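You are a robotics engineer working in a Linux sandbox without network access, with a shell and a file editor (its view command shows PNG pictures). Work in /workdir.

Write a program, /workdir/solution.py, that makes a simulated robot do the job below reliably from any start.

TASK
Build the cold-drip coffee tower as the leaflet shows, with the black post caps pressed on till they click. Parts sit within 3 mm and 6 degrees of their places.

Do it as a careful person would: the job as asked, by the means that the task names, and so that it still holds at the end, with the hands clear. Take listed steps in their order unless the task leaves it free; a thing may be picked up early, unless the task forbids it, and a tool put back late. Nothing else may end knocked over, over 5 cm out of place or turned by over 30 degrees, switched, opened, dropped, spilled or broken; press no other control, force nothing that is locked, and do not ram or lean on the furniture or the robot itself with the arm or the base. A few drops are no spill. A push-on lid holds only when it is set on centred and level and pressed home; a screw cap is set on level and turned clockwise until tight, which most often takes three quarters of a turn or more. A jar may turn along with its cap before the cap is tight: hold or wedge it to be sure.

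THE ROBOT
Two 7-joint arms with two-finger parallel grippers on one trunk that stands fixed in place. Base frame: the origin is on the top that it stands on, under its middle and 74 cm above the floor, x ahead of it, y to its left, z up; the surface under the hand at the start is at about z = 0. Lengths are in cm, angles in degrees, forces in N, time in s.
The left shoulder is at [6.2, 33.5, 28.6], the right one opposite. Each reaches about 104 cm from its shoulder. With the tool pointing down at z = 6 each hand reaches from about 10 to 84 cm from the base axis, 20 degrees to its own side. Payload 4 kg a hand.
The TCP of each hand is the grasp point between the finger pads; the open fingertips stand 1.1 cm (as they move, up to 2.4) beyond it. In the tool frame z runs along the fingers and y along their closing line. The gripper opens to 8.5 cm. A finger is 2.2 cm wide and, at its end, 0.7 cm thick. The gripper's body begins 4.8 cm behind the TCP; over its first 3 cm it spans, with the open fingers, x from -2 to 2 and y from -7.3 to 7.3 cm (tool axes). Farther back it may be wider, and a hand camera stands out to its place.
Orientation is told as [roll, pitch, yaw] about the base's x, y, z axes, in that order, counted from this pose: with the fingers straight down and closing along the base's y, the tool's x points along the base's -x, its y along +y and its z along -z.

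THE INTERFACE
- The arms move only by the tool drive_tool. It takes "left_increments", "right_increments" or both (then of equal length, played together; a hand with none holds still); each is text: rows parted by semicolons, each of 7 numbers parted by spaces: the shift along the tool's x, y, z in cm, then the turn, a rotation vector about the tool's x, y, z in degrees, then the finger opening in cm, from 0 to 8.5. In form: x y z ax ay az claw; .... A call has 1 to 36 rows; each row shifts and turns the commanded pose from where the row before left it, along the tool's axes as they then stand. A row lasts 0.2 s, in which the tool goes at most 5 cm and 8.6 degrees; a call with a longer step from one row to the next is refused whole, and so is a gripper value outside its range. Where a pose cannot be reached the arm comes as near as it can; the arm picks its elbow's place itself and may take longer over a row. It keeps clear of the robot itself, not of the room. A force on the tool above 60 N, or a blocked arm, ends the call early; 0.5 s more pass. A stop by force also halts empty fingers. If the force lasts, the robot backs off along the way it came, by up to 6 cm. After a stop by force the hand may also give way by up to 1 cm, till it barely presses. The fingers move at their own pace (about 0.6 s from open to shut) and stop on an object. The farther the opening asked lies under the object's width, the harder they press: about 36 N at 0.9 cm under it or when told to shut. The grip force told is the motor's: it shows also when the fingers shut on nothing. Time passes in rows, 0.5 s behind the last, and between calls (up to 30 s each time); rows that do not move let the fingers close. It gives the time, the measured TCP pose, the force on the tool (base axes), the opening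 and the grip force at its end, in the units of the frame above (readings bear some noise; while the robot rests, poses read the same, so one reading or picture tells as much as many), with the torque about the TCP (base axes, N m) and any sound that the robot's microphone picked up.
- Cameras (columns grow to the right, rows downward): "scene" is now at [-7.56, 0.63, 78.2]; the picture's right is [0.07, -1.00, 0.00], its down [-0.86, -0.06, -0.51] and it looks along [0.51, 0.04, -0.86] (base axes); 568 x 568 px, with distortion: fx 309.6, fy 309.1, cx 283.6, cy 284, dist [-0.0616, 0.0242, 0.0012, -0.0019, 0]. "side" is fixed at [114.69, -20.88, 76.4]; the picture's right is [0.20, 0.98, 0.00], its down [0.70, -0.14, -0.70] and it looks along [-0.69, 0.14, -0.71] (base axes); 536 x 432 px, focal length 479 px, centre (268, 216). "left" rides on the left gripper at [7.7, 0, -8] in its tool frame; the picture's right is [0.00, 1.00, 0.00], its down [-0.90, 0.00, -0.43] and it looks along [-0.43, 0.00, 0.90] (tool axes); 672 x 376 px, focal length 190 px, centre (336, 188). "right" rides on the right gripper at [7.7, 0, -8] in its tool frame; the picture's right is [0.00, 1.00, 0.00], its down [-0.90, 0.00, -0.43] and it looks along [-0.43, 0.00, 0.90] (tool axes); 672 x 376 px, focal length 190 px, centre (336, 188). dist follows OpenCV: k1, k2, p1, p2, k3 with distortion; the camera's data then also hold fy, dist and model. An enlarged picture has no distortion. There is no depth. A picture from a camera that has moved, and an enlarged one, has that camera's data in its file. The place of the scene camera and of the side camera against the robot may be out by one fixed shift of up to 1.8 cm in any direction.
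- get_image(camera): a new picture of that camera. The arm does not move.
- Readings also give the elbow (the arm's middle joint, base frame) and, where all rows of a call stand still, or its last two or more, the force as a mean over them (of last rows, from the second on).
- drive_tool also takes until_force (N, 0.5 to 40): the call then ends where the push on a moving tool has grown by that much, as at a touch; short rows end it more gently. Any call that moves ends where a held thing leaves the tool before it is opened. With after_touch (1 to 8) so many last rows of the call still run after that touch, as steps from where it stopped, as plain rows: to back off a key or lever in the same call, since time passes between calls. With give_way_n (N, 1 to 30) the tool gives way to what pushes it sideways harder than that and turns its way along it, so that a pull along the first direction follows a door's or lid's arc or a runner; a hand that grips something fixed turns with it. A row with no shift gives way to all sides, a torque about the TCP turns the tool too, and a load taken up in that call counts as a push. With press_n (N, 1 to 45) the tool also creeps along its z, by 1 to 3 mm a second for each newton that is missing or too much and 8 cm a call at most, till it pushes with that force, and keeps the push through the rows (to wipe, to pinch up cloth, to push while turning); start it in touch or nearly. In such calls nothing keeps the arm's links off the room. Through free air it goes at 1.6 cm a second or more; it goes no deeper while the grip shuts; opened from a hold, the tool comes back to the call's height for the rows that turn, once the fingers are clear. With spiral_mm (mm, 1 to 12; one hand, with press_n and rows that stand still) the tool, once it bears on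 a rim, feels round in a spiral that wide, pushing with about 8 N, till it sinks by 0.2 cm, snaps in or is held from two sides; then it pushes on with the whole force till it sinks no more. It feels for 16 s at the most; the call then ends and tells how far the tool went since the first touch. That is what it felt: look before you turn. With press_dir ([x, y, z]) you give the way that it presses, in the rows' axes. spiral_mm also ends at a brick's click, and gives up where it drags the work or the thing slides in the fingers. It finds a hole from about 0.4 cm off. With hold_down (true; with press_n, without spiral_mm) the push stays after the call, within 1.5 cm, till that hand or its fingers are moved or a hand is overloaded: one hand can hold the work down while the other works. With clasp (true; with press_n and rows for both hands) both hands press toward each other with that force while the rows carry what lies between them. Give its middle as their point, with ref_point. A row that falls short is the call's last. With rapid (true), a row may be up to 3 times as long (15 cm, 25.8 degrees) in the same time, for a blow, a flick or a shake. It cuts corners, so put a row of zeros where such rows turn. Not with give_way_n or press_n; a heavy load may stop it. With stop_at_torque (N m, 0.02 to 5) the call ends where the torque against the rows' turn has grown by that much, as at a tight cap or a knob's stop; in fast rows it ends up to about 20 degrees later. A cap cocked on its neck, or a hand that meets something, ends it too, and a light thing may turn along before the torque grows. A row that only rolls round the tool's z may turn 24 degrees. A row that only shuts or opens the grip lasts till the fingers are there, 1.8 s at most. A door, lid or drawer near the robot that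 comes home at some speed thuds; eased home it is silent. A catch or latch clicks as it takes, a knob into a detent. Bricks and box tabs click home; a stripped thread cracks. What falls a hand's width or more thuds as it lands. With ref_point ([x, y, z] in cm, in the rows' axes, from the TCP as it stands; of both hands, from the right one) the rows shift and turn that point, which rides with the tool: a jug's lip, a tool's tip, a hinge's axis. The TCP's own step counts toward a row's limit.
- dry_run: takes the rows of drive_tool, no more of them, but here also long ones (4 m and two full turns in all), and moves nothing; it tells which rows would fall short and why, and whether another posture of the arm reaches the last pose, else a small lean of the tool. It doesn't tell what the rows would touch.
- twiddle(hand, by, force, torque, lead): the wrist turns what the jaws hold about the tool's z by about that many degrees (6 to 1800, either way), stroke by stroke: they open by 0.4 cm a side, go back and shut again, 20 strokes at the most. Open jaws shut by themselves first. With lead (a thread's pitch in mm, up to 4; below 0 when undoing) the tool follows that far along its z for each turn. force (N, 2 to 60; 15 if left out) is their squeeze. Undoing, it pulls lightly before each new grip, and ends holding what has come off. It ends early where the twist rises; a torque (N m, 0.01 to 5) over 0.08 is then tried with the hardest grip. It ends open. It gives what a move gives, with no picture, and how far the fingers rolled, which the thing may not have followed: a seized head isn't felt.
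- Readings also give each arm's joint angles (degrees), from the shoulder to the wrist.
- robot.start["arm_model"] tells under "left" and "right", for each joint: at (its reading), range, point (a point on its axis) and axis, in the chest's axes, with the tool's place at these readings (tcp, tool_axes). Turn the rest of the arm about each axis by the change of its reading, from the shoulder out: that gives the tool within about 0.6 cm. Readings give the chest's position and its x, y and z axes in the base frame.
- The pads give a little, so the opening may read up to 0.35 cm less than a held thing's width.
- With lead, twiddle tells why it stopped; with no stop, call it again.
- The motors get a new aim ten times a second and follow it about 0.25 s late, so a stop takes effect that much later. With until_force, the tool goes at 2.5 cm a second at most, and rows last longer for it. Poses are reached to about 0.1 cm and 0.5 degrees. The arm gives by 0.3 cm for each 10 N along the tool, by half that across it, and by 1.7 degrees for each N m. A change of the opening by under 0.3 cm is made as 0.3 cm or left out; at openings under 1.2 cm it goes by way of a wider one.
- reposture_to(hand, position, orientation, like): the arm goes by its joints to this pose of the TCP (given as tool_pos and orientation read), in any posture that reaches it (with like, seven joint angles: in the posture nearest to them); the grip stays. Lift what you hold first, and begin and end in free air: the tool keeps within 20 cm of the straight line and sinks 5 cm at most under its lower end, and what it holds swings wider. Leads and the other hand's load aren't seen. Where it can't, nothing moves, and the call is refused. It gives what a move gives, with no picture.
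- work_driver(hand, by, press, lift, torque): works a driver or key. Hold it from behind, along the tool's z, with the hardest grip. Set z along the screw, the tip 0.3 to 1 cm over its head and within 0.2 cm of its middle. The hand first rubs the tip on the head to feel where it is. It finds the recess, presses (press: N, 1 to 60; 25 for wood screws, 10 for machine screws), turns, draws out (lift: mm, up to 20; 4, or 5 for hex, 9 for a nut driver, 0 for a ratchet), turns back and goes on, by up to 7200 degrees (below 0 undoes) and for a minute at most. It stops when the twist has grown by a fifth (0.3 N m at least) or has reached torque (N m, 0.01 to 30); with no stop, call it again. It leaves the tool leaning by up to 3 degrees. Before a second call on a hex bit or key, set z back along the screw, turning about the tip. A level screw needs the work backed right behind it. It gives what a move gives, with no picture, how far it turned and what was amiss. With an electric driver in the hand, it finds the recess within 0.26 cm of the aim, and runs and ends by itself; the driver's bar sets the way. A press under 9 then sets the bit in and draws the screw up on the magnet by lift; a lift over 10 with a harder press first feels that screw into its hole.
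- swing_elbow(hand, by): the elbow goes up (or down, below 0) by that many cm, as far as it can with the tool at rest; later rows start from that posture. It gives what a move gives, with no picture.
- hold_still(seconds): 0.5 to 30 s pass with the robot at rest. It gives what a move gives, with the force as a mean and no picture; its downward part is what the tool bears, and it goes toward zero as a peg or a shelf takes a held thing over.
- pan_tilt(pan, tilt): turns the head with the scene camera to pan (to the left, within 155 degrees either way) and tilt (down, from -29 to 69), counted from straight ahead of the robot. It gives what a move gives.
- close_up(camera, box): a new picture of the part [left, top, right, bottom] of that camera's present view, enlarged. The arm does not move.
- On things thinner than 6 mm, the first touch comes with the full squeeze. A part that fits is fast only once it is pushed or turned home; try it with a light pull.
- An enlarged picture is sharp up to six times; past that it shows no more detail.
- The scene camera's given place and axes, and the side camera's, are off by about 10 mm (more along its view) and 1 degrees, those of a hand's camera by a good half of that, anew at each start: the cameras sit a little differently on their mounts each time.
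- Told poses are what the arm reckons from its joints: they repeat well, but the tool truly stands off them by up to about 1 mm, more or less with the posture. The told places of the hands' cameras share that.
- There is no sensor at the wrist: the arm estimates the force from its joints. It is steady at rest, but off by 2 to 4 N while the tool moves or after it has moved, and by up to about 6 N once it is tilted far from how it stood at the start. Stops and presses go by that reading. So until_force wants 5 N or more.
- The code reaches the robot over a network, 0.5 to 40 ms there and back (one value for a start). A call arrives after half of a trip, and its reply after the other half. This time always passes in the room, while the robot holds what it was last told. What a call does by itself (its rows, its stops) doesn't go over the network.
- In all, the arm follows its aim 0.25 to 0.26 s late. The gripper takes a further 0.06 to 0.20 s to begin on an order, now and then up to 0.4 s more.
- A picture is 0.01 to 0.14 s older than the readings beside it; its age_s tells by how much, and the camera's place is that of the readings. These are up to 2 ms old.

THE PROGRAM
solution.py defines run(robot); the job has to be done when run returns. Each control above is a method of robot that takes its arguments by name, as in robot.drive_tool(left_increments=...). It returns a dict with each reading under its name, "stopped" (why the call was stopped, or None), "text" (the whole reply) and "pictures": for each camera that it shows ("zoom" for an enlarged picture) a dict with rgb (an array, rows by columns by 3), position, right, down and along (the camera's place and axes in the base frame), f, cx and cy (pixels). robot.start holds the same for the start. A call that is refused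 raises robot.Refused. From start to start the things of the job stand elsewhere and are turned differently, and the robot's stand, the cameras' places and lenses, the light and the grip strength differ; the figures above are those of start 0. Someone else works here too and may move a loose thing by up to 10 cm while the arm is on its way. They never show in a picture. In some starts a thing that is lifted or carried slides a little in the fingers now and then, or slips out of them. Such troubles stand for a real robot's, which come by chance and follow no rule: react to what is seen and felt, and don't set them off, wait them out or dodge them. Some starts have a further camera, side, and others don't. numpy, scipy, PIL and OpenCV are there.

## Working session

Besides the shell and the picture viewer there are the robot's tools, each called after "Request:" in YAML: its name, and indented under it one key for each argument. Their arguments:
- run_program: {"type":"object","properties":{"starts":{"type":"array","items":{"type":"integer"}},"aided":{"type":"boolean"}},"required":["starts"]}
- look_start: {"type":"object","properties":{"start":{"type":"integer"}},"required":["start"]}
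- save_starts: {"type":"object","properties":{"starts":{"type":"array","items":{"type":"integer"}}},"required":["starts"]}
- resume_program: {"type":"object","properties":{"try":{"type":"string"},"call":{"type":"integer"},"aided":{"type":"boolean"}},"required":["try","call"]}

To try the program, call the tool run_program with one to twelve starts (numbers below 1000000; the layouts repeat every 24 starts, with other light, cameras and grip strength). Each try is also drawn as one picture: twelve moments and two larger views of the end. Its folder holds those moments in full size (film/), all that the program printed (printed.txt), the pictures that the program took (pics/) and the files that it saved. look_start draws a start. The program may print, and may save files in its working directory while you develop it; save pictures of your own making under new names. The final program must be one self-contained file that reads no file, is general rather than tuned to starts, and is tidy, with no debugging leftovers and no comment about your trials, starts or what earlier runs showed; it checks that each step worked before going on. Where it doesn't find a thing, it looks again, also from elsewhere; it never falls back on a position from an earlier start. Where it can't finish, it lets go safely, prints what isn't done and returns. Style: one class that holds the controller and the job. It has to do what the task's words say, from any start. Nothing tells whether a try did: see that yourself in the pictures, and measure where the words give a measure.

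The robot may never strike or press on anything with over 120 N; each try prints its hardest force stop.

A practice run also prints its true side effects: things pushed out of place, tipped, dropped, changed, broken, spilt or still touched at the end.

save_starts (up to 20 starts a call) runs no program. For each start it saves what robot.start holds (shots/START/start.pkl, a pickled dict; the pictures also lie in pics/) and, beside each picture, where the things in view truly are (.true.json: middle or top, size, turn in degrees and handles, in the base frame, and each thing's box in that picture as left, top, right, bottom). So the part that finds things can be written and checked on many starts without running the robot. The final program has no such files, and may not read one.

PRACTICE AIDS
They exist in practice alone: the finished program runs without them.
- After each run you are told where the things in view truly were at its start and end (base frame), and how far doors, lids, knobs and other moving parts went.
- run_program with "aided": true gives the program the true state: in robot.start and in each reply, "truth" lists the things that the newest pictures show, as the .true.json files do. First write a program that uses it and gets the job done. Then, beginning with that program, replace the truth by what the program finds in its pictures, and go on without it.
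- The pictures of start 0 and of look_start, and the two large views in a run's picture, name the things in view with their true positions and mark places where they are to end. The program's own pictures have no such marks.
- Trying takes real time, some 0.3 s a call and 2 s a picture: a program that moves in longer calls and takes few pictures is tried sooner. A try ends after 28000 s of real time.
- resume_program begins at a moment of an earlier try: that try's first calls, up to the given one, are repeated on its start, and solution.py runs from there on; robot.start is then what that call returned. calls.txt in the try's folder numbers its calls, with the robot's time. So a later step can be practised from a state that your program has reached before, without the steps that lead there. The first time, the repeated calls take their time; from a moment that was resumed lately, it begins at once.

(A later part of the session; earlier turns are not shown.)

```bash
cd /workdir; cat src/f_planning.py src/a_head.py
```

```text
# ------------------------------------------------------------------- planning

UPPER_ARM, FOREARM, HAND_LENGTH = 42.08, 31.43, 30.95
WRIST = 4
CARRY_HEIGHT = 10
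COST_LIMIT = 40
DRAG_LENGTH = 4
LEAST_ROOM, FAR = 0.08, 4
PAD_GIVE = 0.1
SPINS = np.array([frame(rotation=turn(Z * spin)) for spin in range(0, 360, 15)])
WANTED_ROOM = np.array([0.7, 1.0, 2.0, 2.0, 3.0, 3.0])


def posture(shoulder, tools):
    """The arm at poses of the tool, elbow up: its margin to the joints' limits and its wrist's roll."""
    x, y, fingers, position = np.moveaxis(tools[..., :3, :], -1, 0)
    wrist = position - HAND_LENGTH * fingers - shoulder
    stretch, side = np.linalg.norm(wrist, axis=-1), unit(np.cross(Z, wrist))
    along = ((UPPER_ARM ** 2 + stretch ** 2 - FOREARM ** 2) / (2 * stretch))[..., None]
    elbow = along * unit(wrist) + np.sqrt((UPPER_ARM ** 2 - along ** 2).clip(0)) * np.cross(unit(wrist), side)
    bend, hinge = angle_between(wrist - elbow, fingers), unit(np.cross(wrist - elbow, fingers))
    roll = np.degrees(np.arctan2(-dot(hinge, x), -dot(hinge, y)))
    from_other_arm = np.hypot(wrist[..., 0] - 4, wrist[..., 1] + 2 * shoulder[1])
    return np.min([115 - bend, bend - 12, 125 - angle_between(hinge, side), 168 - abs(roll), 4 * (72.5 - stretch),
                   4 * (stretch - 26), 2 * (wrist[..., 0] + 12), 4 * (from_other_arm - 25)], 0), roll


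def strain(shoulder, tools):
    """A cost that grows toward the arm's limits."""
    margin, roll = posture(shoulder, tools)
    return np.where(margin < 0, np.inf, ((20 - margin).clip(0) / 12) ** 2 + 0.3 * (roll / 120) ** 2)


def gaps_to_hand(points, opening):
    """How far each of the hand's boxes stays from points in the tool's frame, up to FAR."""
    boxes = hand_boxes(opening)
    points = np.c_[points[:, 0], np.abs(points[:, 1]), points[:, 2]]
    points = points[np.all((points > boxes.min((0, 1)) - FAR) & (points < boxes.max((0, 1)) + FAR), 1)]
    gaps = [np.maximum(low - points, points - high).clip(0) for low, high in boxes]
    gaps[WRIST][:, :2] = (np.hypot(*points[:, :2].T) - boxes[WRIST, 1, 0]).clip(0)[:, None] * (1, 0)
    return np.sqrt([np.einsum("nd,nd->n", gap, gap).min(initial=FAR ** 2) for gap in gaps])


def gaps_to_floor(tool, opening, floor):
    up = tool[2, :3] * (1, -np.sign(tool[2, 1]), 1)
    return tool[2, 3] + (hand_boxes(opening) * up).min(1).sum(1) - floor


def clearance(tool, opening, obstacles, floor, load=None):
    """How far the hand and its load stay from the obstacles and the floor."""
    local = place(inverse(tool), obstacles)
    gaps = [*gaps_to_hand(local, opening), *gaps_to_floor(tool, opening, floor)]
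    if load is not None:
        near = local[np.all((local > load.min(0) - FAR) & (local < load.max(0) + FAR), 1)]
        gaps += [cKDTree(load).query(near)[0].min(initial=FAR), place(tool, load)[:, 2].min() - floor]
    return min(gaps)


def crowding(tool, grip, obstacles, floor):
    """A cost that grows as the hand, open or shut, comes near things."""
    gaps = np.minimum(*(gaps_to_floor(tool, opening, floor) for opening in (grip.width, grip.opening)))
    if gaps.min() > LEAST_ROOM:
        local = place(inverse(tool), obstacles)
        gaps = np.min([gaps, gaps_to_hand(local, grip.opening), gaps_to_hand(local, grip.width - PAD_GIVE)], 0)
    return 2 * ((1 - gaps / WANTED_ROOM).clip(0) ** 2).sum() if gaps.min() > LEAST_ROOM else np.inf


def grips(shape):
    """Ways to hold a part, the best first, each with the tool's pose in the part's frame.

    At each handle the fingers may be pitched off the part's axis, bite less deep, stand aside, or open less wide.
    """
    pitches, flips, per_degree = (span(15, 5), (0, 180), 0.4) if shape.folds else (span(180, 15)[1:], (0,), 0.08)
    for rank, handle in enumerate([] if shape.grips else shape.handles):
        across = turn(Z * (bearing(handle.point) - 90)) @ FINGERS_DOWN
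        bites = np.arange(handle.bite, 0.1, -0.25)[:3]
        for pitch, flip, bite, aside, room in grid(pitches, flips, bites, (0, 0.6, -0.6), (handle.room, 0.35)):
            rotation, opening = across @ turn(Y * pitch) @ turn(Z * flip), min(handle.width + 2 * room, 8.5)
            tool = frame(handle.point + rotation @ (aside, 0, bite - tip_reach(handle.width)), rotation)
            skin = place(inverse(tool), shape.skin)
            fits = shape.folds or all(gaps_to_hand(skin, width).all() for width in (handle.width + 0.3, opening))
            if fits and (not aside or abs(pitch) > 15 and len(shape.handles) < 3):
                cost = (min(2 * rank, 1 + rank) + per_degree * abs(pitch) + 2 * abs(aside)
                        + 5 * (1 - bite / handle.bite) + 3 * (room < handle.room))
                shape.grips.append(Record(tool=tool, cost=cost, width=handle.width, opening=opening, bite=bite))
    return sorted(shape.grips, key=lambda grip: grip.cost)


def spins(shape, pose):
    """The poses that look alike for a part; the first has its x axis along its slope."""
    if shape.folds:
        return pose @ SPINS[::len(SPINS) // shape.folds]
    return pose @ frame(rotation=turn(Z * bearing(pose[2, :2]))) @ SPINS


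def wariness(tool, failures):
    """A cost for coming back to poses at which the hand has failed."""
    gaps = [inverse(failure) @ tool for failure in failures]
    return sum(6 * np.exp(-gap[:3, 3] @ gap[:3, 3] / 9 - 3 * (3 - np.trace(gap[:3, :3]))) for gap in gaps)


def best_hold(hand, shape, pose, grip, obstacles, budget=COST_LIMIT):
    """The cheapest pose of the tool that has this grip on a part at a pose: its cost and the pose, or None."""
    floor = min(place(pose, shape.skin)[:, 2].min(), TRAY_TOP)
    tools, best = spins(shape, pose) @ grip.tool, None
    costs = (angle_between(tools[:, :3, 2], -Z) / 35) ** 2
    costs += strain(hand.shoulder, tools) + strain(hand.shoulder, frame(5 * Z) @ tools)
    for k in np.argsort(costs):
        if costs[k] < budget:
            cost = costs[k] + crowding(tools[k], grip, obstacles, floor) + wariness(tools[k], hand.failures)
            if cost < budget:
                budget, best = cost, tools[k]
    return budget, best


def takes(hand, part, obstacles):
    """The ways in which a hand can take a part where it is, in the order of their grips."""
    for grip in grips(part.shape):
        cost, tool = best_hold(hand, part.shape, part.pose, grip, obstacles)
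        if tool is not None:
            yield Record(hand=hand, part=part, grip=grip, take=tool, cost=grip.cost + cost)


def plan_transfer(ways, target, obstacles, budget=COST_LIMIT):
    """The best of the ways to take a part that also lets it be left at a pose, or None."""
    plan = None
    for way in ways:
        if way.grip.cost >= budget:
            break
        if way.cost < budget:
            cost, put = best_hold(way.hand, way.part.shape, target, way.grip, obstacles, budget - way.cost)
            if put is not None:
                budget = way.cost + cost
                plan = Record(**{**vars(way), "cost": budget}, target=target)
    return plan


def plan_drag(hand, part, obstacles, spots, radii):
    """Where the shut fingertips can bear on a part's top, and a way from there toward the open; or None."""
    skin, middle = place(part.pose, part.shape.skin), place(part.pose, part.shape.middle)
    top = skin[np.argmax(skin[:, 2] - 0.05 * np.linalg.norm(skin - middle, axis=1))]
    others, nearest = cKDTree(obstacles), cKDTree(spots)
    tools = np.array([frame(top, turn(heading(toward) * lean) @ turn(Z * spin) @ FINGERS_DOWN)
                      for lean, toward, spin in grid((0, 25, 50, 70), range(0, 360, 45), range(0, 360, 30))
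                      if lean or not toward]) @ frame(-tip_reach(0) * Z)
    costs = strain(hand.shoulder, tools) + (angle_between(tools[:, :3, 2], -Z) / 35) ** 2
    costs += [wariness(tool, hand.failures) for tool in tools]
    best = Record(hand=hand, cost=COST_LIMIT, tool=None)
    for way in DRAG_LENGTH * unit(arc(1, 0, gap=0.5)[:, :3]):
        rooms = [others.query(skin + share * way)[0].min() for share in (0, 0.3, 0.6, 1)]
        hemmed = 3 * (4 - min(rooms[-1], 4)) + 2 * (3 - min(radii[nearest.query(middle + way)[1]], 3))
        for k in np.argsort(costs) if min(rooms) > rooms[0] - 0.1 else ():
            tool = shifted(tools[k], 0.4 * unit(way))
            if costs[k] + hemmed >= best.cost:
                break
            path = [tool @ frame(-3 * Z), *(shifted(tool, share * way) for share in (0, 0.5, 1))]
            if all(clearance(pose, 0, obstacles, 0) > 0.15 for pose in path):
                best.cost, best.tool, best.way = costs[k] + hemmed, tool, way
    return None if best.tool is None else best


def backed_off(tool, part, grip):
    """The tool drawn back along its fingers till they are clear of the part between them."""
    skin = place(inverse(tool) @ part.pose, part.shape.skin)
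    nearest = skin[np.abs(skin[:, 0]) < 4, 2].min(initial=0)
    return tool @ frame(Z * (nearest - tip_reach(grip.width) - 1.5))


def aligned(shape, pose, like):
    """The pose of a part that looks like the given one and is turned most like another."""
    twist = bearing((inverse(pose) @ like)[:3, 0])
    return pose @ frame(rotation=turn(Z * (120 * round(twist / 120) if shape.folds else twist)))


def sweep(shoulder, start, goal, long_way):
    """Tool poses on an arc round the shoulder, turning the short or the long way round."""
    ends = []
    for tool in (start, goal):
        tilt, out = turn_onto(-Z, tool[:3, 2]), tool[:3, 3] - shoulder
        ends.append(np.r_[bearing(out), np.hypot(*out[:2]), out[2], turn_of(tilt),
                          bearing(-tilt.T @ tool[:3, 0])])
    way = ends[1] - ends[0]
    way[6] = wrap(way[6]) - long_way * np.copysign(360, wrap(way[6]))
    count = 2 * int(max(np.linalg.norm(goal[:3, 3] - start[:3, 3]) / 3.3, np.abs(way[3:]).max() / 14)) + 2
    return [frame(shoulder + heading(at[0]) * at[1] + at[2] * Z, turn(at[3:6]) @ turn(Z * at[6]) @ FINGERS_DOWN)
            for at in ends[0] + np.linspace(0, 1, count + 1)[:, None] * way]


def plan_route(shoulder, start, goal, opening, obstacles, load):
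    """Tool poses that lead up, across and down to the goal, or None."""
    def room(tool):
        return clearance(tool, opening, obstacles, floor, load)

    def lifted(tool, level):
        for rise in np.arange(max(level - tool[2, 3], 0), 0, -1.0):
            if posture(shoulder, shifted(tool, rise * Z))[0] > 2:
                return shifted(tool, rise * Z)
        return tool

    floor = CARRY_HEIGHT - 3 if np.linalg.norm((goal - start)[:2, 3]) > 20 else TRAY_TOP
    ends = [(end, room(end)) for end in (start, goal)]
    best, best_room, climbing_room = None, 0.5, FAR
    for level in (0, *np.arange(min(start[2, 3], goal[2, 3]) + 3, 56, 3)):
        for end, own_room in ends:
            rooms = [room(shifted(end, rise * Z)) for rise in np.subtract(level - end[2, 3], (0, 1.5)) if rise > 0]
            climbing_room = min([climbing_room, *(gap for gap in rooms if gap < own_room - 0.3)])
        for long_way in (0, 1):
            poses = [lifted(tool, level) for tool in sweep(shoulder, start, goal, long_way)]
            margins, rolls = posture(shoulder, np.array(poses))
            if margins[2:].min() >= 0 and np.abs(np.diff(rolls)).max() < 40:
                least = min(climbing_room, *map(room, poses))
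                if least > best_room + 0.2:
                    best, best_room = poses[::2] + [goal], least
                break
        if best_room > min(2.5, climbing_room - 0.2):
            break
    return best
"""Build the cold-drip coffee tower that the leaflet shows.

Every part is found by matching its edges in the hand cameras' pictures, which
are first calibrated on the tower's base. A part is measured again in the
fingers, lowered onto its seat by touch, and checked there before the next one.
Lengths are in cm, angles in degrees, forces in N; a pose is a 4 x 4 matrix.
"""
from collections import Counter, namedtuple
from types import SimpleNamespace as Record

import cv2
import numpy as np
from numpy.lib.stride_tricks import sliding_window_view
from scipy.spatial import Delaunay, cKDTree
from scipy.spatial.transform import Rotation
```

```bash
cd /workdir; cat src/e_search.py
```

```text
# ------------------------------------------------------------------ searching

SEARCH_CELL = 0.35
SEARCH_TILE = 36
TEMPLATE_POINTS = 56
HIGHLIGHT = 235
TINT_AXES = np.array([(0.85, -0.52), (-0.33, 1.37), (-0.52, -0.85)])
SPOT_CELL = 0.5
TIPPING_TILTS = (28, 50, 105, 135)


def direction_maps(view):
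    """For each edge direction, how clearly such an edge runs near each pixel."""
    if view.directions is None:
        cos, sin = 0, 0
        for channel in cv2.split(view.image):
            dx, dy = (cv2.Sobel(channel, -1, *order, scale=1 / 8) for order in ((1, 0), (0, 1)))
            cos += cv2.GaussianBlur(dx * dx - dy * dy, (0, 0), 1)
            sin += cv2.GaussianBlur(2 * dx * dy, (0, 0), 1)
        energy = np.hypot(cos, sin) + 1e-6
        contrast = np.maximum(np.sqrt(energy) - 1.5 * view.grain, 0)
        strength = contrast / (contrast + view.grain + 1)
        size = 2 * round(0.1 * view.f / view.distance) + 1
        maps = []
        for a in np.arange(DIRECTIONS) * 2 * np.pi / DIRECTIONS:
            agreement = np.maximum(-(cos * float(np.cos(a)) + sin * float(np.sin(a))) / energy, 0)
            spread = cv2.dilate(strength * agreement ** 3, np.ones((size, size), np.uint8))
            maps.append(cv2.convertScaleAbs(cv2.GaussianBlur(spread, (0, 0), size / 2), alpha=127))
        offset = 128 - (sum(maps, np.int16([0])) // DIRECTIONS).astype(np.uint8)
        view.directions = [np.dstack(maps[k:k + 4]) + offset[..., None] for k in range(0, DIRECTIONS, 4)]
    return view.directions


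def edge_volume(view, corner, cells):
    """The direction maps as they fall on a block of cells: direction, z, y, x."""
    lens = np.array([[view.f, 0, view.centre[0]], [0, view.f, view.centre[1]], [0, 0, 1]]) @ view.axes
    volume = np.empty((DIRECTIONS, *cells[::-1]), np.uint8)
    for k in range(cells[2]):
        plane = lens @ np.c_[X * SEARCH_CELL, Y * SEARCH_CELL, corner + k * SEARCH_CELL * Z - view.eye]
        layers = [cv2.warpPerspective(maps, plane, tuple(cells[:2]), flags=cv2.WARP_INVERSE_MAP, borderValue=(128,) * 4)
                  for maps in direction_maps(view)]
        volume[:, k] = np.dstack(layers).transpose(2, 0, 1)
    return volume


def template(shape, slant):
    """A fixed number of points, evenly spread over the edges that show from so many degrees off the axis."""
    if slant not in shape.templates:
        sight = turn(Y * slant) @ Z
        edges = outline(shape, shape.middle + 40 * sight, through_glass=slant < 55)
        lengths = np.cumsum(np.linalg.norm(np.cross(edges[:, 3:], sight), axis=1))
        shape.templates[slant] = edges[np.searchsorted(lengths, np.linspace(0, lengths[-1], TEMPLATE_POINTS))]
    return shape.templates[slant]


def posed_templates(shape, stances, centre, view):
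    """Points about the part's middle and their picture directions, for each stance."""
    rotations = stances[:, :3, :3]
    middles = centre + (stances[:, :3, 3] + rotations @ shape.middle) * Z
    sights = unit(np.einsum("sij,si->sj", rotations, view.eye - middles))
    if shape.flanks is not None:
        facing = Rotation.from_rotvec(np.arctan2(sights[:, 1], sights[:, 0])[:, None] * Z)
        rotations = rotations @ facing.as_matrix()
    edges = np.array([template(shape, 5 * round(a / 5)) for a in np.degrees(np.arccos(sights[:, 2]))])
    points = middles[:, None] + (edges[..., :3] - shape.middle) @ rotations.transpose(0, 2, 1)
    along = project(view, points + 0.01 * edges[..., 3:] @ rotations.transpose(0, 2, 1)) - project(view, points)
    directions = np.round(np.arctan2(along[..., 1], along[..., 0]) / np.pi * DIRECTIONS).astype(int)
    return points, directions % DIRECTIONS


def search(shape, stances, views, low, high, count):
    """The likeliest poses of a part whose middle lies between two corners."""
    tile = min(SEARCH_TILE, int(np.max(np.subtract(high, low)) / SEARCH_CELL) + 1)
    tiles = np.ceil(np.subtract(high, low) / SEARCH_CELL / tile).astype(int)
    margin = int(np.linalg.norm(shape.skin - shape.middle, axis=1).max() / SEARCH_CELL) + 2
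    heights = np.array([place(stance, shape.skin)[:, 2] for stance in stances])
    corner = np.r_[np.subtract(low, margin * SEARCH_CELL), heights.min() - SEARCH_CELL]
    cells = np.r_[tiles * tile + 2 * margin, int(np.ptp(heights) / SEARCH_CELL) + 3]
    scores = np.zeros((len(stances), *(tiles[::-1] * tile)), np.int16)
    for view in views:
        windows = sliding_window_view(edge_volume(view, corner, cells), (tile, tile), (2, 3))
        for x, y in grid(*(np.arange(n) * tile for n in tiles)):
            centre = np.r_[low + (np.array([x, y]) + tile // 2) * SEARCH_CELL, 0]
            points, directions = posed_templates(shape, stances, centre, view)
            if ((points - view.eye) @ view.axes[2]).min() < 2:
                continue
            i, j, k = np.round((points - corner) / SEARCH_CELL).astype(int).transpose(2, 0, 1)
            block = windows[directions, k.clip(0, cells[2] - 1), j - tile // 2, i - tile // 2]
            scores[:, y:y + tile, x:x + tile] += (block.sum(1, dtype=np.int16) - 128 * TEMPLATE_POINTS) // 4
        del windows
    best = scores.max(0).astype(np.float32)
    peaks = np.argwhere(best == cv2.dilate(best, np.ones((5, 5), np.uint8)))
    ranked = []
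    for y, x in peaks[np.argsort(-best[tuple(peaks.T)])[:12 * count]]:
        stance = stances[scores[:, y, x].argmax()]
        middle = low + np.array([x, y]) * SEARCH_CELL
        pose = shifted(stance, np.r_[middle - place(stance, shape.middle)[:2], 0])
        ranked.append((best[y, x] * (0.3 + tint_match(shape, pose, views)), pose))
    return [pose for _, pose in sorted(ranked, key=lambda entry: -entry[0])[:count]]


def plausibility(shape, pose):
    """A factor that speaks against poses inside the table, and against tipped parts that hover just over it."""
    lowest = place(pose, shape.skin)[:, 2].min()
    return 0.5 if lowest < -0.45 else 0.85 if 0.3 < lowest < TRAY_TOP - 0.3 and not is_upright(pose) else 1


def tint_match(shape, pose, views):
    """The share of the part's core that shows the part's colour at this pose, highlights aside."""
    matches, core = [0.5], place(pose, shape.core)
    for view in views:
        pixels = project(view, core)
        colours = sample(view.image, pixels[None].clip(-1e4, 1e4))[0]
        colours = colours[inside(view, pixels) & ~hidden(view, core) & (colours.max(1) < HIGHLIGHT)]
        miss = np.c_[(np.log(colours + 4) @ TINT_AXES - shape.tint.hue) / shape.tint.spread,
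                     (colours.mean(1) / shape.tint.brightest - 1).clip(0) * 3]
        matches.extend(np.exp(-(np.linalg.norm(miss, axis=1) - 0.5).clip(0) ** 2))
    return np.mean(matches)


def likeness(shape, pose, views):
    """How well the pictures bear out this part at this pose, by its edges and its tint."""
    return support(shape, pose, views) * (0.3 + 0.7 * tint_match(shape, pose, views))


def find(shape, stances, views, low, high, count):
    """Candidates for a part between two corners, the best first."""
    poses = [fit(shape, pose, views, (0.5, 0.5, 0.5, 6, 6, 6), 0.45)
             for some in np.array_split(stances, len(stances) // 300 + 1)
             for pose in search(shape, some, views, np.asarray(low), high, count)]
    found = [Record(shape=shape, pose=pose, score=likeness(shape, pose, views), handy=False) for pose in poses]
    return sorted(found, key=lambda part: -part.score)


def refined(part, views, reach):
    """The likeliest pose near a part's own; one that lies is also tried higher, lower, slid along and end for end."""
    def best(guesses):
        poses = [fit(shape, guess, views, (0.4, 0.4, 0.3, 3, 3, 3), 0.4) for guess in guesses]
        return max(poses, key=lambda pose: likeness(shape, pose, views) * plausibility(shape, pose))

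    shape, middle = part.shape, place(part.pose, part.shape.middle)[:2]
    pose = best([part.pose, *search(shape, part.pose[None], views, middle - reach, middle + reach, 3)])
    for _ in range(0 if is_upright(pose) or shape.folds else 2):
        pose = best(shifted(pose, rise * Z) for rise in span(1.2, 0.6))
        pose = best(way_round @ frame(slide * Z) for way_round in (pose, pose @ frame(2 * shape.middle, turn(X * 180)))
                    for slide in span(min(shape.height / 3, 2.3), 0.45))
    return pose


def same_thing(part, other):
    """Whether a candidate is just the edges of a part that is known already."""
    gaps = cKDTree(place(other.pose, other.shape.skin)).query(place(part.pose, part.shape.edges[:, :3]))[0]
    apart = np.linalg.norm(place(part.pose, part.shape.middle) - place(other.pose, other.shape.middle))
    return np.mean(gaps < 0.5) > 0.45 or apart < 1.5


def resting(shape, rotation, floor):
    return frame(Z * (floor - (shape.skin @ rotation[2]).min()), rotation)


def settled(shape, pose):
    """The pose into which a part tips when it is let go on a flat top."""
    tipped = turn(unit(np.cross(Z, pose[:3, 2])) * (shape.tips_to[tilt_of(pose)] - tilt_of(pose))) @ pose[:3, :3]
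    rest = resting(shape, tipped, place(pose, shape.skin)[:, 2].min())
    return shifted(rest, (place(pose, shape.middle) - place(rest, shape.middle)) * (1, 1, 0))


def upright_stances(shape, floors):
    """The ways in which a part may stand on floors of these heights, or in a holder there."""
    yaws = np.arange(0, 360 / shape.folds, 35 / shape.radius) if shape.folds else [0]
    return np.array([resting(shape, turn(Z * yaw), floor + rise)
                     for floor in floors for rise in shape.rises for yaw in yaws])


def tipped_stances(shape, floors, tilts):
    """The ways in which a part may rest on these floors at these tilts."""
    stances = []
    for tilt in tilts:
        count = int(np.sin(np.radians(tilt)) * max(5 * np.hypot(shape.height / 2, shape.radius), 16)) + 1
        stances += [resting(shape, turn(heading(360 * k / count) * tilt) @ stance[:3, :3], floor)
                    for k in range(count) for floor in floors
                    for stance in upright_stances(shape, [0])[::len(shape.rises)]]
    return np.array(stances)


def find_at_rest(shape, floors, views, low, high, count):
    """Candidates for a part that stands, lies or sits askew on an edge between two corners."""
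    stances = [upright_stances(shape, floors)]
    if shape.radius > 1.5:
        stances.append(tipped_stances(shape, floors[:1], [12] if shape.folds else [14, 27]))
    if not shape.folds:
        stances.append(tipped_stances(shape, floors, {90, *shape.tips_to[35:]} - {0}))
    return [part for some in stances for part in find(shape, some, views, low, high, count)]


def find_propped(shape, floors, views, low, high, count):
    """Candidates for a part that leans on something, at any tilt."""
    tilts = (12, 26, 42, 60) if shape.folds else (*range(10, 180, 12), 88)
    return find(shape, tipped_stances(shape, floors, tilts), views, low, high, count)


def bare_spots(views, landmarks):
    """Spots on the table, each with the radius round it in which two of the views show no edges.

    Only what lies between things that stand on the table is taken to be table.
    """
    xs, ys = np.arange(12, 76, SPOT_CELL), span(60, SPOT_CELL)
    spots, radii = grid(xs, ys, [TRAY_TOP / 2]), []
    on_table = Delaunay(np.array(landmarks)[:, :2]).find_simplex(spots[:, :2]) >= 0
    for view in views:
        pixels = project(view, spots).clip(-1e4, 1e4)
        strength = np.dstack([sample(maps, pixels.reshape(len(xs), -1, 2)) for maps in direction_maps(view)]).max(2)
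        bare = (strength < 128 + 30) & (inside(view, pixels) & ~hidden(view, spots)).reshape(strength.shape)
        _, flaws, sizes, _ = cv2.connectedComponentsWithStats(np.uint8(~bare))
        bare |= sizes[flaws, cv2.CC_STAT_AREA] < 3
        radii.append(cv2.distanceTransform(np.uint8(bare), cv2.DIST_L2, 3).ravel() * SPOT_CELL)
    return spots * (1, 1, 0), np.sort(radii, 0)[-2] * on_table


def rests_of(shape):
    """Poses with its middle over the origin in which a part could be let go, each with its merit.

    It may stand or lie; a squat part may also be let go askew, to tip into one of those poses.
    """
    steady = [tilt for tilt in range(150) if np.all(shape.tips_to[max(tilt - 8, 0):tilt + 9] == tilt)]
    askew = [tilt for tilt in TIPPING_TILTS
             if shape.height < 4 and not shape.folds and shape.tips_to[tilt + 12] < tilt]
    for tilt in steady + askew:
        for yaw in range(0, 360 if tilt else 120 if shape.folds else 1, 30):
            stance = resting(shape, turn(Z * yaw) @ turn(X * tilt), TRAY_TOP + 0.4 * (tilt in askew))
            merit = 8 * (shape.tips_to[tilt] == 0) - 16 * (tilt in askew)
            yield shifted(stance, place(stance, shape.middle) * (-1, -1, 0)), merit
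```

```bash
cd /workdir; cat src/d_vision.py; cat src/b_geom.py
```

```text
# -------------------------------------------------------------- edge matching

DIRECTIONS = 8
RAY_STEPS = np.r_[0.08, 0.14, 0.22, np.arange(0.35, 3, 0.2), np.arange(3, 12, 0.4)]


def tip_reach(opening):
    """How far the fingertips stand beyond the TCP at this opening."""
    return np.sqrt(5.7 ** 2 - (opening / 2 - 0.5) ** 2) - 3.25


def hand_boxes(opening):
    """Boxes round one half of the hand (y > 0): fingertip, finger, knuckle, palm, wrist, camera."""
    half, tip = opening / 2, tip_reach(opening)
    return np.array([[(-PAD_HALF_WIDTH, half, tip - 0.6), (PAD_HALF_WIDTH, half + 0.9, tip)],
                     [(-PAD_HALF_WIDTH, half, tip - 4.2), (PAD_HALF_WIDTH, half + 1.5, tip - 0.6)],
                     [(-2, half, -7.8), (2, half + 3.1, tip - 4.2)],
                     [(-2, 0, -7.8), (2, 4.5, -4.8)],
                     [(-4.8, 0, -36), (4.8, 4.8, -7.8)],
                     [(2, 0, -13), (11, 7, -6)]])


def hidden(view, points):
    """Which points are behind the camera, the hand or what the hand holds."""
    to_tool = inverse(view.tool)
    eye = place(to_tool, view.eye)
    way = place(to_tool, points) - eye
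    boxes = hand_boxes(view.opening)[:4] + [[-0.1], [0.1]]
    boxes = np.vstack([boxes, boxes * (1, -1, 1)])
    hits = (boxes[:, :, None] - eye) / np.where(np.abs(way) < 1e-6, 1e-6, way)
    enter, leave = hits.min(1).max(2), hits.max(1).min(2)
    covered = ((enter < leave) & (enter < 1) & (leave > 0)).any(0)
    if view.load is not None:
        covered |= cKDTree(unit(view.load - eye)).query(unit(way))[0] < 0.03
    return covered | ((points - view.eye) @ view.axes[2] < 2)


def outline(shape, eye, through_glass=True):
    """Points and tangents of the edges that show from an eye in the part's own frame."""
    if shape.flanks is None:
        return shape.edges
    facing = np.einsum("nkd,nd->nk", shape.faces, eye - shape.edges[:, :3]) > 0
    edges = [shape.edges[shape.creased | (facing[:, 0] != facing[:, 1])]]
    radius, height, out, up = shape.flanks.T
    cos = (radius - up / out * (eye[2] - height)) / max(np.hypot(*eye[:2]), 1e-3)
    for side in (1, -1):
        a = np.arctan2(eye[1], eye[0]) + side * np.arccos(np.clip(cos, -1, 1))
        edges.append(np.c_[radius * np.cos(a), radius * np.sin(a), height,
                           -up * np.cos(a), -up * np.sin(a), out][np.abs(cos) < 0.97])
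    edges = np.vstack(edges)
    return edges if shape.glass and through_glass else edges[~behind_solid(shape, edges[:, :3], eye)]


def behind_solid(shape, points, eye):
    """Which of its own points a turned part hides from the eye."""
    rays = points[:, None] + unit(eye - points)[:, None] * RAY_STEPS[:, None]
    rows = np.round(rays[..., 2] / SECTION_CELL).astype(int).clip(-1, 799)
    columns = np.round(np.hypot(rays[..., 0], rays[..., 1]) / SECTION_CELL).astype(int)
    return shape.section[rows, columns.clip(1, 199)].any(1)


def visible_edges(shape, pose, view):
    """Points and tangents, in the base frame, of the edges a view should show."""
    edges = outline(shape, place(inverse(pose), view.eye))
    points, tangents = place(pose, edges[:, :3]), edges[:, 3:] @ pose[:3, :3].T
    shown = ~hidden(view, points) & inside(view, project(view, points))
    return points[shown], tangents[shown]


def share_shown(part, view):
    return (len(visible_edges(part.shape, part.pose, view)[0])
            / len(outline(part.shape, place(inverse(part.pose), view.eye))))


def project(view, points):
    local = (points - view.eye) @ view.axes.T
    return view.centre + view.f * local[..., :2] / local[..., 2:]


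def inside(view, pixels):
    return np.all((pixels > 2) & (pixels < view.size - 3), -1)


def sample(image, pixels):
    pixels = pixels.astype(np.float32)
    return cv2.remap(image, pixels[..., 0], pixels[..., 1], cv2.INTER_LINEAR,
                     borderMode=cv2.BORDER_REPLICATE).astype(np.float32, copy=False)


def probe_edges(shape, pose, view, reach):
    """The picture's edges along short scans across each expected edge."""
    points, tangents = visible_edges(shape, pose, view)
    if len(points) < 8:
        return None
    pixels = project(view, points)
    along = unit(project(view, points + 0.01 * tangents) - pixels)
    across = along[:, ::-1] * (1, -1)
    depth = (points - view.eye) @ view.axes[2]
    scale = view.f / np.median(depth)
    steps = span(np.clip(reach * scale, 3, 70) + 2, 1.0)
    scans = pixels[:, None] + steps[:, None] * across[:, None]
    before, on, after = (sample(view.image, scans + k * along[:, None]) for k in (-2, 0, 2))
    mean = (before + on + after) / 3
    slope = np.linalg.norm(mean[:, 2:] - mean[:, :-2], axis=2) / 2
    askew = np.linalg.norm(after - before, axis=2)[:, 2:-2] / 4
    left, mid, right = slope[:, :-2], slope[:, 1:-1], slope[:, 2:]
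    contrast = np.maximum(mid - 1.5 * askew - view.grain, 0) * ((mid > left) & (mid >= right))
    offsets = steps[2:-2] + np.clip((left - right) / np.minimum(left - 2 * mid + right, -1e-6) / 2, -1, 1)
    lean = ((pixels - view.centre) * across).sum(1) / view.f
    gain = np.c_[across, -lean] @ view.axes * (view.f / depth)[:, None]
    return Record(points=points, gain=gain, offsets=offsets, scale=scale,
                  strength=contrast / (contrast + view.grain + 0.5))


def support(shape, pose, views):
    """The share of a part's expected edges that the pictures show at this pose."""
    shares, counts = [], []
    for view in views:
        probe = probe_edges(shape, pose, view, 0.15)
        if probe:
            near = np.exp(-0.5 * (probe.offsets / max(1.0, 0.05 * probe.scale)) ** 2)
            shares.append((probe.strength * near).max(1).sum())
            counts.append(len(probe.points))
    return sum(shares) / (sum(counts) + 10)


def fit(shape, pose, views, doubt, reach, axes=np.eye(3), calibrate=False):
    """Refine a pose against the edges in the views.

    doubt holds the prior spread of the shifts and turns along the given axes,
    and reach is how far off an edge may lie at first. With calibrate, the
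    mount of the views' camera is refined too, and the views are corrected.
    """
    doubt = np.r_[doubt[:3], np.radians(doubt[3:])]
    if calibrate:
        doubt = np.r_[doubt, [0.8] * 3, np.radians([1.0] * 3)]
    total = np.zeros(len(doubt))
    for reach in np.geomspace(reach, 0.1, 3 + int(np.log2(max(reach / 0.1, 1)) * 1.5)):
        pivot = place(pose, shape.middle)
        probes = []
        for view in views:
            probe = probe_edges(shape, pose, view, reach)
            if probe:
                columns = [probe.gain @ axes, np.cross(probe.points - pivot, probe.gain) @ axes]
                if calibrate:
                    columns += [-probe.gain @ view.axes.T,
                                -np.cross(probe.points - view.eye, probe.gain) @ view.axes.T]
                probe.slopes = np.hstack(columns)
                probes.append(probe)
        step = np.zeros(len(doubt))
        for narrowing in (0.6, 0.5, 0.4, 0.3):
            matrix, pull = np.diag(doubt ** -2.0), -total / doubt ** 2
            for probe in probes:
                width = max(1.0, narrowing * reach * probe.scale)
                miss = probe.offsets - (probe.slopes @ step)[:, None]
                votes = probe.strength * np.exp(-0.5 * (miss / width) ** 2)
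                weight = 0.3 / width ** 2 / (votes.sum(1) + 0.2)
                matrix += probe.slopes.T @ (probe.slopes * (weight * votes.sum(1))[:, None])
                pull += probe.slopes.T @ (weight * (votes * probe.offsets).sum(1))
            step = np.linalg.solve(matrix, pull)
        total += step
        rotation = turn(np.degrees(axes @ step[3:6])) @ pose[:3, :3]
        pose = frame(pivot + axes @ step[:3] - rotation @ shape.middle, rotation)
        for view in views if calibrate else ():
            view.eye = view.eye + step[6:9] @ view.axes
            view.axes = turn(np.degrees(step[9:])).T @ view.axes
    return pose


def make_view(camera, f, centre, size, tool, opening, load=None):
    """A camera at a pose, on a hand that may hold a load (its skin in the tool's frame)."""
    return Record(eye=camera[:3, 3], axes=camera[:3, :3].T, f=f, centre=np.subtract(centre, 0.5),
                  size=np.array(size), tool=tool, opening=opening, load=load)


def with_picture(view, rgb, distance):
    """The view with its picture of things about that far away."""
    image = cv2.GaussianBlur(rgb.astype(np.float32), (0, 0), 0.9)
    slope = np.linalg.norm(image[::3, 2:] - image[::3, :-2], axis=2) / 2
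    return Record(**vars(view), image=image, grain=np.percentile(slope, 35), distance=distance, directions=None)


def keepsake(view):
    """The view in a form that takes little memory."""
    return Record(**{**vars(view), "image": cv2.convertScaleAbs(view.image), "directions": None})



# ------------------------------------------------------------------ geometry

X, Y, Z = np.eye(3)
FINGERS_DOWN = np.diag([-1.0, 1.0, -1.0])


def unit(v):
    v = np.asarray(v, float)
    return v / np.maximum(np.linalg.norm(v, axis=-1, keepdims=True), 1e-9)


def dot(a, b):
    return np.sum(a * b, -1)


def turn(vector):
    """Rotation matrix of a rotation vector in degrees."""
    return cv2.Rodrigues(np.radians(np.asarray(vector, float)))[0]


def turn_of(rotation):
    """Rotation vector in degrees of a rotation matrix."""
    return Rotation.from_matrix(rotation).as_rotvec(degrees=True)


def angle_between(a, b):
    return np.degrees(np.arccos(np.clip(dot(unit(a), unit(b)), -1, 1)))


def turn_onto(a, b):
    """The shortest rotation that takes direction a to direction b."""
    axis = np.cross(a, b)
    return turn(unit(axis if np.any(axis) else np.cross(a, X + 2 * Y)) * angle_between(a, b))


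def bearing(v):
    return np.degrees(np.arctan2(v[1], v[0]))


def heading(degrees):
    return turn(Z * degrees) @ X


def wrap(degrees):
    return (degrees + 180) % 360 - 180


def frame(position=(0, 0, 0), rotation=np.eye(3)):
    pose = np.eye(4)
    pose[:3, :3], pose[:3, 3] = rotation, position
    return pose


def shifted(pose, shift):
    return frame(pose[:3, 3] + shift, pose[:3, :3])


def place(pose, points):
    return np.asarray(points, float) @ pose[:3, :3].T + pose[:3, 3]


def inverse(pose):
    return frame(-pose[:3, :3].T @ pose[:3, 3], pose[:3, :3].T)


def tilt_of(pose):
    return round(angle_between(pose[:3, 2], Z))


def is_upright(pose):
    return pose[2, 2] > 0.98


def among(thing, things):
    return any(thing is other for other in things)


def grid(*axes):
    return np.stack(np.meshgrid(*axes, indexing="ij"), -1).reshape(-1, len(axes))


def span(half, step):
    return np.arange(-np.floor(half / step), np.floor(half / step) + 1) * step


def arc(radius, height, centre=(0, 0), start=0, sweep=360, gap=0.35):
    """Points on a level circle, each with its tangent."""
    count = max(int(np.radians(sweep) * radius / gap), int(sweep / 24), 2)
    a = np.radians(start + sweep * (np.arange(count) + 0.5) / count)
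    cos, sin = np.cos(a), np.sin(a)
    return np.c_[centre[0] + radius * cos, centre[1] + radius * sin, height + 0 * a, -sin, cos, 0 * a]


def line(start, end, gap=0.35):
    """Points on a straight edge, each with its tangent."""
    start, way = np.asarray(start, float), np.subtract(end, start)
    count = max(1, round(np.linalg.norm(way) / gap))
    points = start + ((np.arange(count) + 0.5) / count)[:, None] * way
    return np.c_[points, np.tile(unit(way), (count, 1))]


def repeated(edges, times):
    """Edges repeated evenly round the z axis."""
    edges = np.vstack(edges)
    return np.vstack([(edges.reshape(-1, 3) @ turn(Z * 360 * k / times).T).reshape(-1, 6)
                      for k in range(times)])
```

```bash
cd /workdir; cat src/c_shapes.py; cat dev/ed.py dev/st.py dev/strip.py
```

```text
# ------------------------------------------------------------ the kit's parts
#
# A shape holds a part's edges for matching, its skin for keeping clear of it,
# the tint of its core (a hue is told by its warmth and its yellowness) and its
# handles: the point between the pads, the width there, how far the fingertips
# may go past that point, and the room that the open fingers leave on each side.

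SECTION_CELL = 0.02
POST_CIRCLE = 6.6
POST_PLACES = [POST_CIRCLE * heading(a) for a in (0, 120, 240)]
SHELF_NOTCH = 3.55
PAD_HALF_WIDTH = 1.1
TRAY_TOP, BASE_TOP = 1.2, 2.2
SEATED = 0.3
Tint = namedtuple("Tint", "hue spread brightest", defaults=[255])
WALNUT = Tint((0.34, -0.01), (0.25, 0.08))
MAPLE = Tint((0.27, 0.15), (0.25, 0.09))
BRASS = Tint((0.3, 0.27), (0.35, 0.13))
BLUE = Tint((-0.25, 0.02), (0.2, 0.1))
STEEL = Tint((0.03, 0.02), (0.2, 0.09))
BLACK = Tint((0.03, 0.02), (0.2, 0.09), 52)
CLEAR = Tint((0, 0.04), (0.4, 0.2))


def tipping(profile, section):
    """For each whole degree of tilt at which a turned part is let go, the tilt at which it comes to rest."""
    rows, columns = np.nonzero(section)
    weight_at, tilts = np.average(rows, weights=columns) * SECTION_CELL, np.radians(np.arange(181))[:, None]
    lift = ((weight_at - profile[:, 1]) * np.cos(tilts) + profile[:, 0] * np.sin(tilts)).max(1)
    rests = np.array([max(tilt - 4, 0) + lift[max(tilt - 4, 0):tilt + 5].argmin() for tilt in range(181)])
    for _ in range(6):
        rests = rests[rests]
    return rests


def turned(name, tint, outer, inner=(), bands=(), glass=False, handles=(), gap=0.35):
    """A part of revolution from its (radius, height) profile, foot first.

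    inner goes on from the top down into a hollow, and bands are circles where
    only the colour changes. A handle is given as (height, width, bite).
    """
    profile = np.array([(0, 0), *outer, *inner], float)
    profile = np.vstack([profile, (0, profile[-1, 1])])
    ways = unit(np.diff(profile, axis=0))
    normals = np.c_[ways[:, 1], -ways[:, 0]]
    rings, faces, creased = [], [], []
    corners = [(*profile[k + 1], normals[k], normals[k + 1]) for k in range(len(ways) - 1)]
    for radius, height, below, above in corners + [(*band, (1, 0), (1, 0)) for band in bands]:
        ring = arc(radius, height, gap=gap)
        outward = unit(ring[:, :3] * (1, 1, 0))
        rings.append(ring)
        faces.append(np.stack([n[0] * outward + n[1] * Z for n in (below, above)], 1))
        creased += [(radius, height) in bands or angle_between(below, above) > 42] * len(ring)
    sides = [(line((*profile[k], 0), (*profile[k + 1], 0), gap), normals[k]) for k in range(1, len(outer))]
    flanks = [(*point[:2], *normal) for points, normal in sides if normal[0] > 0.3 for point in points]
    section = np.zeros((800, 200), np.uint8)
    cv2.fillPoly(section, [np.round(profile / SECTION_CELL).astype(np.int32)], 1)
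    radius, height = profile.max(0)
    stations = [*outer, *(point[:2] for points, _ in sides for point in points[1::2])]
    skin = np.vstack([arc(r, h, gap=0.7)[:, :3] for r, h in stations])
    core = skin[np.hypot(*skin[:, :2].T) > 0.6 * radius]
    core = core.mean(0) + (core - core.mean(0))[::len(core) // 60 + 1] * (0.8, 0.8, 0.95)
    return Record(name=name, tint=tint, edges=np.vstack(rings), faces=np.vstack(faces),
                  creased=np.array(creased), flanks=np.array(flanks), glass=glass,
                  section=cv2.erode(section, np.ones((3, 3), np.uint8)), skin=skin, core=core,
                  radius=radius, height=height, middle=Z * height / 2, folds=0, rises=(0, 0.6),
                  tips_to=tipping(profile, section),
                  handles=[Record(point=Z * at, width=width, bite=bite, room=1.0) for at, width, bite in handles],
                  templates={}, grips=[])


def board(name, tint, edges, face, core, folds=1, rises=(0,), handles=()):
    """A part that is known by the edges on its one face; face is points all over it."""
    skin = np.vstack([face, edges[::2, :3]])
    return Record(name=name, tint=tint, edges=edges, flanks=None, core=np.array(core),
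                  skin=np.vstack([skin, edges[::2, :3] * (1, 1, 0)]),
                  radius=np.hypot(*skin[:, :2].T).max(), height=skin[:, 2].max(),
                  middle=Z * skin[:, 2].max() / 2, folds=folds, rises=rises, tips_to=np.zeros(181, int),
                  handles=handles, templates={}, grips=[])


def base_plate():
    rim = repeated([line((9, -7, 2.2), (9, 7, 2.2), 0.7), arc(2, 2.2, (7, 7), 0, 90, 0.7)], 4)
    holes = [arc(0.56, 2.2, centre, gap=0.12) for centre in POST_PLACES]
    return board("base", WALNUT, np.vstack([rim, arc(3.9, 2.6), arc(3.58, 2.6), *holes]),
                 face=grid(span(8, 1), span(8, 1), [2.2]), core=arc(5.2, 2.2, gap=3)[:, :3],
                 rises=(-1, 0, 1))


def shelf(name, tint, bore):
    """A three-lobed shelf, pinched between its bore and a notch."""
    lobe = [arc(1.35, 1, (POST_CIRCLE, 0), -90, 180), arc(0.57, 1, (POST_CIRCLE, 0))]
    lobe += [line(SHELF_NOTCH * heading(60 * side) + Z, (POST_CIRCLE, 1.35 * side, 1)) for side in (1, -1)]
    face = repeated([line((2.8, 1.8 * t, 1), (6, 0.8 * t, 1), 0.7) for t in (-1, -0.5, 0, 0.5, 1)], 3)[:, :3]
    inner, outer = np.sqrt(bore ** 2 - PAD_HALF_WIDTH ** 2), SHELF_NOTCH + 0.2
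    handle = Record(point=heading(60) * (inner + outer) / 2 + Z / 2, width=outer - inner, bite=0.3,
                    room=min(inner - 0.5, 0.9))
    return board(name, tint, np.vstack([repeated(lobe, 3), arc(bore, 1)]), face, face[::7], 3, (0, 0.8), [handle])


def leaflet():
    """The leaflet on its easel: a ruled sheet that leans back by 30 degrees."""
    def spot(across, up):
        return np.array([-up / 2, across, 0.4 + up * np.sqrt(0.75)])

    edges = [line(spot(-21, up), spot(21, up), 1) for up in (0, 0.9, 9.3, 18, 29.7)]
    edges += [line(spot(across, 0), spot(across, 29.7), 0.5) for across in (-21, 21)]
    sheet = np.array([spot(across, up) for across, up in grid(span(21, 1.5), np.linspace(0, 29.7, 21))])
    return board("leaflet", CLEAR, np.vstack(edges), np.vstack([sheet, sheet[::2] * (1, 1, 0.5)]),
                 core=[spot(across, 9.8) for across in span(18, 3)])


def column(foot, radius, height):
    """Points all over an upright part of the robot itself."""
    return np.vstack([arc(radius, level, foot, gap=1.5)[:, :3] for level in np.arange(0, height, 1.5)])


LEAFLET = leaflet()
BASE = base_plate()
CARAFE = turned(
    "carafe", CLEAR,
    [(3.05, 0), (3.35, 0.35), (3.35, 2.85), (2.14, 5.97), (2.2, 5.97), (2.2, 7.3), (2.3, 7.82)],
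    [(2.1, 7.82)], bands=[(2.2, 7.3), (3.12, 0.37)], glass=True,
    handles=[(6.9, 4.6, 0.9), (1.7, 6.7, 0.9)])
WALNUT_POST = turned(
    "walnut post", WALNUT,
    [(0.35, 0), (0.5, 0.17), (0.5, 1.3), (1, 1.3), (1, 2.5), (0.87, 2.8), (1, 3.1), (1, 8.9),
     (0.87, 9.2), (1, 9.5), (1, 10.7), (0.5, 10.7), (0.5, 12.73), (0.35, 12.9)],
    handles=[(height, 2, 0.9) for height in (8.2, 6.7, 5.2, 3.9, 9.9)])
COLLAR = turned("collar", BLUE, [(1.25, 0), (1.25, 1.3), (0.55, 1.3)])
WALNUT_SHELF = shelf("walnut shelf", WALNUT, 2.15)
CUP = turned(
    "brewing cup", CLEAR, [(1.82, 0), (2.05, 0.25), (2.05, 1.6), (2.71, 1.6), (2.71, 7.6)],
    [(2.41, 7.6), (2.41, 2.02), (1.7, 2.02), (1.7, 0.42)], bands=[(2.73, 6.8)], glass=True,
    handles=[(6.2, 5.5, 1.2), (3.6, 5.5, 1.2)])
FILTER = turned(
    "steel filter", STEEL,
    [(2.1, 0), (2.3, 0.15), (2.3, 0.45), (0.25, 0.45), (0.25, 6.05), (0.62, 6.05), (0.62, 7.1), (0.45, 7.25)],
    handles=[(6.6, 1.25, 0.8), (3.2, 0.5, 0.8)])
BRASS_POST = turned(
    "brass post", BRASS, [(1, 0), (1, 10.1), (0.5, 10.1), (0.5, 11.73), (0.35, 11.9)],
    handles=[(height, 2, 0.9) for height in (7.6, 6.1, 4.6, 9.1, 3.1)])
MAPLE_SHELF = shelf("maple shelf", MAPLE, 1.42)
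CAP = turned(
    "post cap", BLACK, [(0.9, 0), (0.9, 1.3), (0.82, 1.7), (0.6, 1.95), (0.2, 2.1)],
    handles=[(0.9, 1.8, 0.55)], gap=0.17)
DRIPPER = turned(
    "brass dripper", BRASS,
    [(0.2, 0), (0.42, 0.8), (1.15, 1.1), (1.35, 1.4), (1.35, 2.44), (2, 2.44), (2, 3.95)],
    [(1.25, 3.95), (1.25, 2.68)], handles=[(3.3, 4, 0.6), (1.7, 2.7, 0.6)])
FUNNEL = turned(
    "water funnel", BLUE, [(0.95, 0), (1.2, 0.2), (1.2, 1.2), (1.98, 1.2), (2.91, 2.45), (2.91, 8.7)],
    [(2.63, 8.7), (2.63, 2.55), (0.9, 1.45), (0.9, 0)], handles=[(7, 5.85, 1.2), (4.4, 5.85, 1.2)])
LID = turned(
    "funnel lid", WALNUT,
    [(2.35, 0), (2.56, 0.2), (2.56, 0.7), (3, 0.7), (3, 1.2), (2.7, 1.4), (0.7, 1.4), (0.87, 2.85), (0.7, 3.15)],
    bands=[(0.87, 2.85)], handles=[(2.5, 1.75, 0.8), (0.95, 6, 0.6)])


def leaflet_steps(base):
    """The leaflet's steps in their order.

    Each part's foot goes to a spot on the parts of earlier steps, and the last
    depth cm of its way there are inside its seat. It may cover further parts.
    """
    def step(shape, on, spot, depth, over=()):
        steps.append(Record(shape=shape, on=on, spot=spot, depth=depth, covers=[*on, *over],
                            part=None, clicked=False))
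        return steps[-1]

    steps, ground = [], Record(part=base)
    carafe = step(CARAFE, [ground], 2.3 * Z, 0.4)
    walnut = [step(WALNUT_POST, [ground], spot + Z, 1.3) for spot in POST_PLACES]
    lower = step(WALNUT_SHELF, walnut, 10.7 * Z, 2.2, over=[carafe])
    cup = step(CUP, [lower], -0.6 * Z, 1.6)
    sieve = step(FILTER, [cup], 2.02 * Z, 5.6)
    brass = [step(BRASS_POST, [lower], spot + Z, 1.2) for spot in POST_PLACES]
    upper = step(MAPLE_SHELF, brass, 10.1 * Z, 1.8, over=[sieve])
    for spot in POST_PLACES:
        step(CAP, [upper], spot + Z, 0.8)
    dripper = step(DRIPPER, [upper], -1.44 * Z, 2.44)
    funnel = step(FUNNEL, [dripper], 2.75 * Z, 1.2)
    step(LID, [funnel], 8 * Z, 0.7)
    return steps


def seat_of(step):
    """Where a step's part belongs, going by the parts that bear it."""
    spots = np.array([place(under.part.pose, step.spot) for under in step.on])
    if len(spots) == 1:
        return frame(spots[0], step.on[0].part.pose[:3, :3] if step.shape is LID else np.eye(3))
    middle = spots.mean(0)
    way = sum(turn(Z * -120 * k) @ (spot - middle) for k, spot in enumerate(spots))
    return frame(middle, turn(Z * bearing(way)))


def finished_tower(base):
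    """Every part in its ideal place, in the leaflet's order."""
    steps = leaflet_steps(base)
    for step in steps:
        step.part = Record(shape=step.shape, pose=seat_of(step))
    return [step.part for step in steps]


def is_done(step):
    return step.part is not None and (step.clicked or step.shape is not CAP)


def is_home(part, step):
    """Whether a part sits in the step's place."""
    miss = (part.pose - aligned(part.shape, seat_of(step), part.pose))[:3]
    return np.linalg.norm(miss[:, 3]) < SEATED and np.linalg.norm(miss[:, :3], 2) < np.radians(4)


def edit(p,*pairs):
    p='/workdir/'+p; s=open(p).read()
    for a,b in pairs:
        assert s.count(a)>=1,(p,a)
        s=s.replace(a,b)
    open(p,'w').write(s)
def between(p,start,end,new):
    p='/workdir/'+p; s=open(p).read()
    i=s.index(start); j=s.index(end,i+1) if end else len(s)
    open(p,'w').write(s[:i]+new+s[j:])
from sv import *
def state(run,call=None,after=None):
    if after:
        L=open(f'/workdir/runs/{run}/log.txt').read().split('\n'); i=next(k for k,l in enumerate(L) if after in l)
        call=int(next(l for l in L[i::-1] if l.startswith('@call')).split()[1])
    b=Quiet.__new__(Quiet); vars(b).update(U(open(f'/workdir/runs/{run}/state/{call}.pkl','rb')).load()); b.call=call
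    return b
def top_view(b,extra=(),size=900):
    im=np.full((size,size,3),255,'u1'); P=lambda p:(int(size/2-p[1]*7.5),int(size-60-p[0]*9*7.5/9))
    for s,r in zip(*b.spots):
        if r>=1: cv2.circle(im,P(s),2,(190,240,190) if r<2 else (0,200,0),-1)
    o=b.obstacles()
    for p in o[np.argsort(o[:,2])]: cv2.circle(im,P(p),1,(int(min(p[2]*9,255)),0,int(max(200-p[2]*9,0))),-1)
    for pts,col in extra:
        for p in pts: cv2.circle(im,P(p),1,col,-1)
    return im[200:]
def near_views(run,b,hand,t0,n=2,dist=20):
    """the first n single pictures after robot time t0"""
    calls=[l.split() for l in open(f'/workdir/runs/{run}/calls.txt')]; out=[]
    k=0
    fs=sorted(glob.glob(f'/workdir/runs/{run}/pics/*_zoom.json'),key=lambda f:int(os.path.basename(f).split('_')[0]))
    times=[float(c[1]) for c in calls if c[-1]=='close_up']
    for f,t in zip(fs,times):
        if t>t0 and len(out)<n:
            v=view_of(b,hand,('one',[f],json.load(open(f))),dist); out.append(v)
    return out
import glob,re,sys
src=''.join(open(f).read() for f in sorted(glob.glob('/workdir/src/?_*.py')))
out=[l for l in src.split('\n') if not re.match(r'\s*self\.(log\w*|keep|checkpoint)\(',l) and not l.endswith('# dbg')]
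open(sys.argv[1] if len(sys.argv)>1 else '/workdir/solution.py','w').write('\n'.join(out))
print(len(out),'lines')
```

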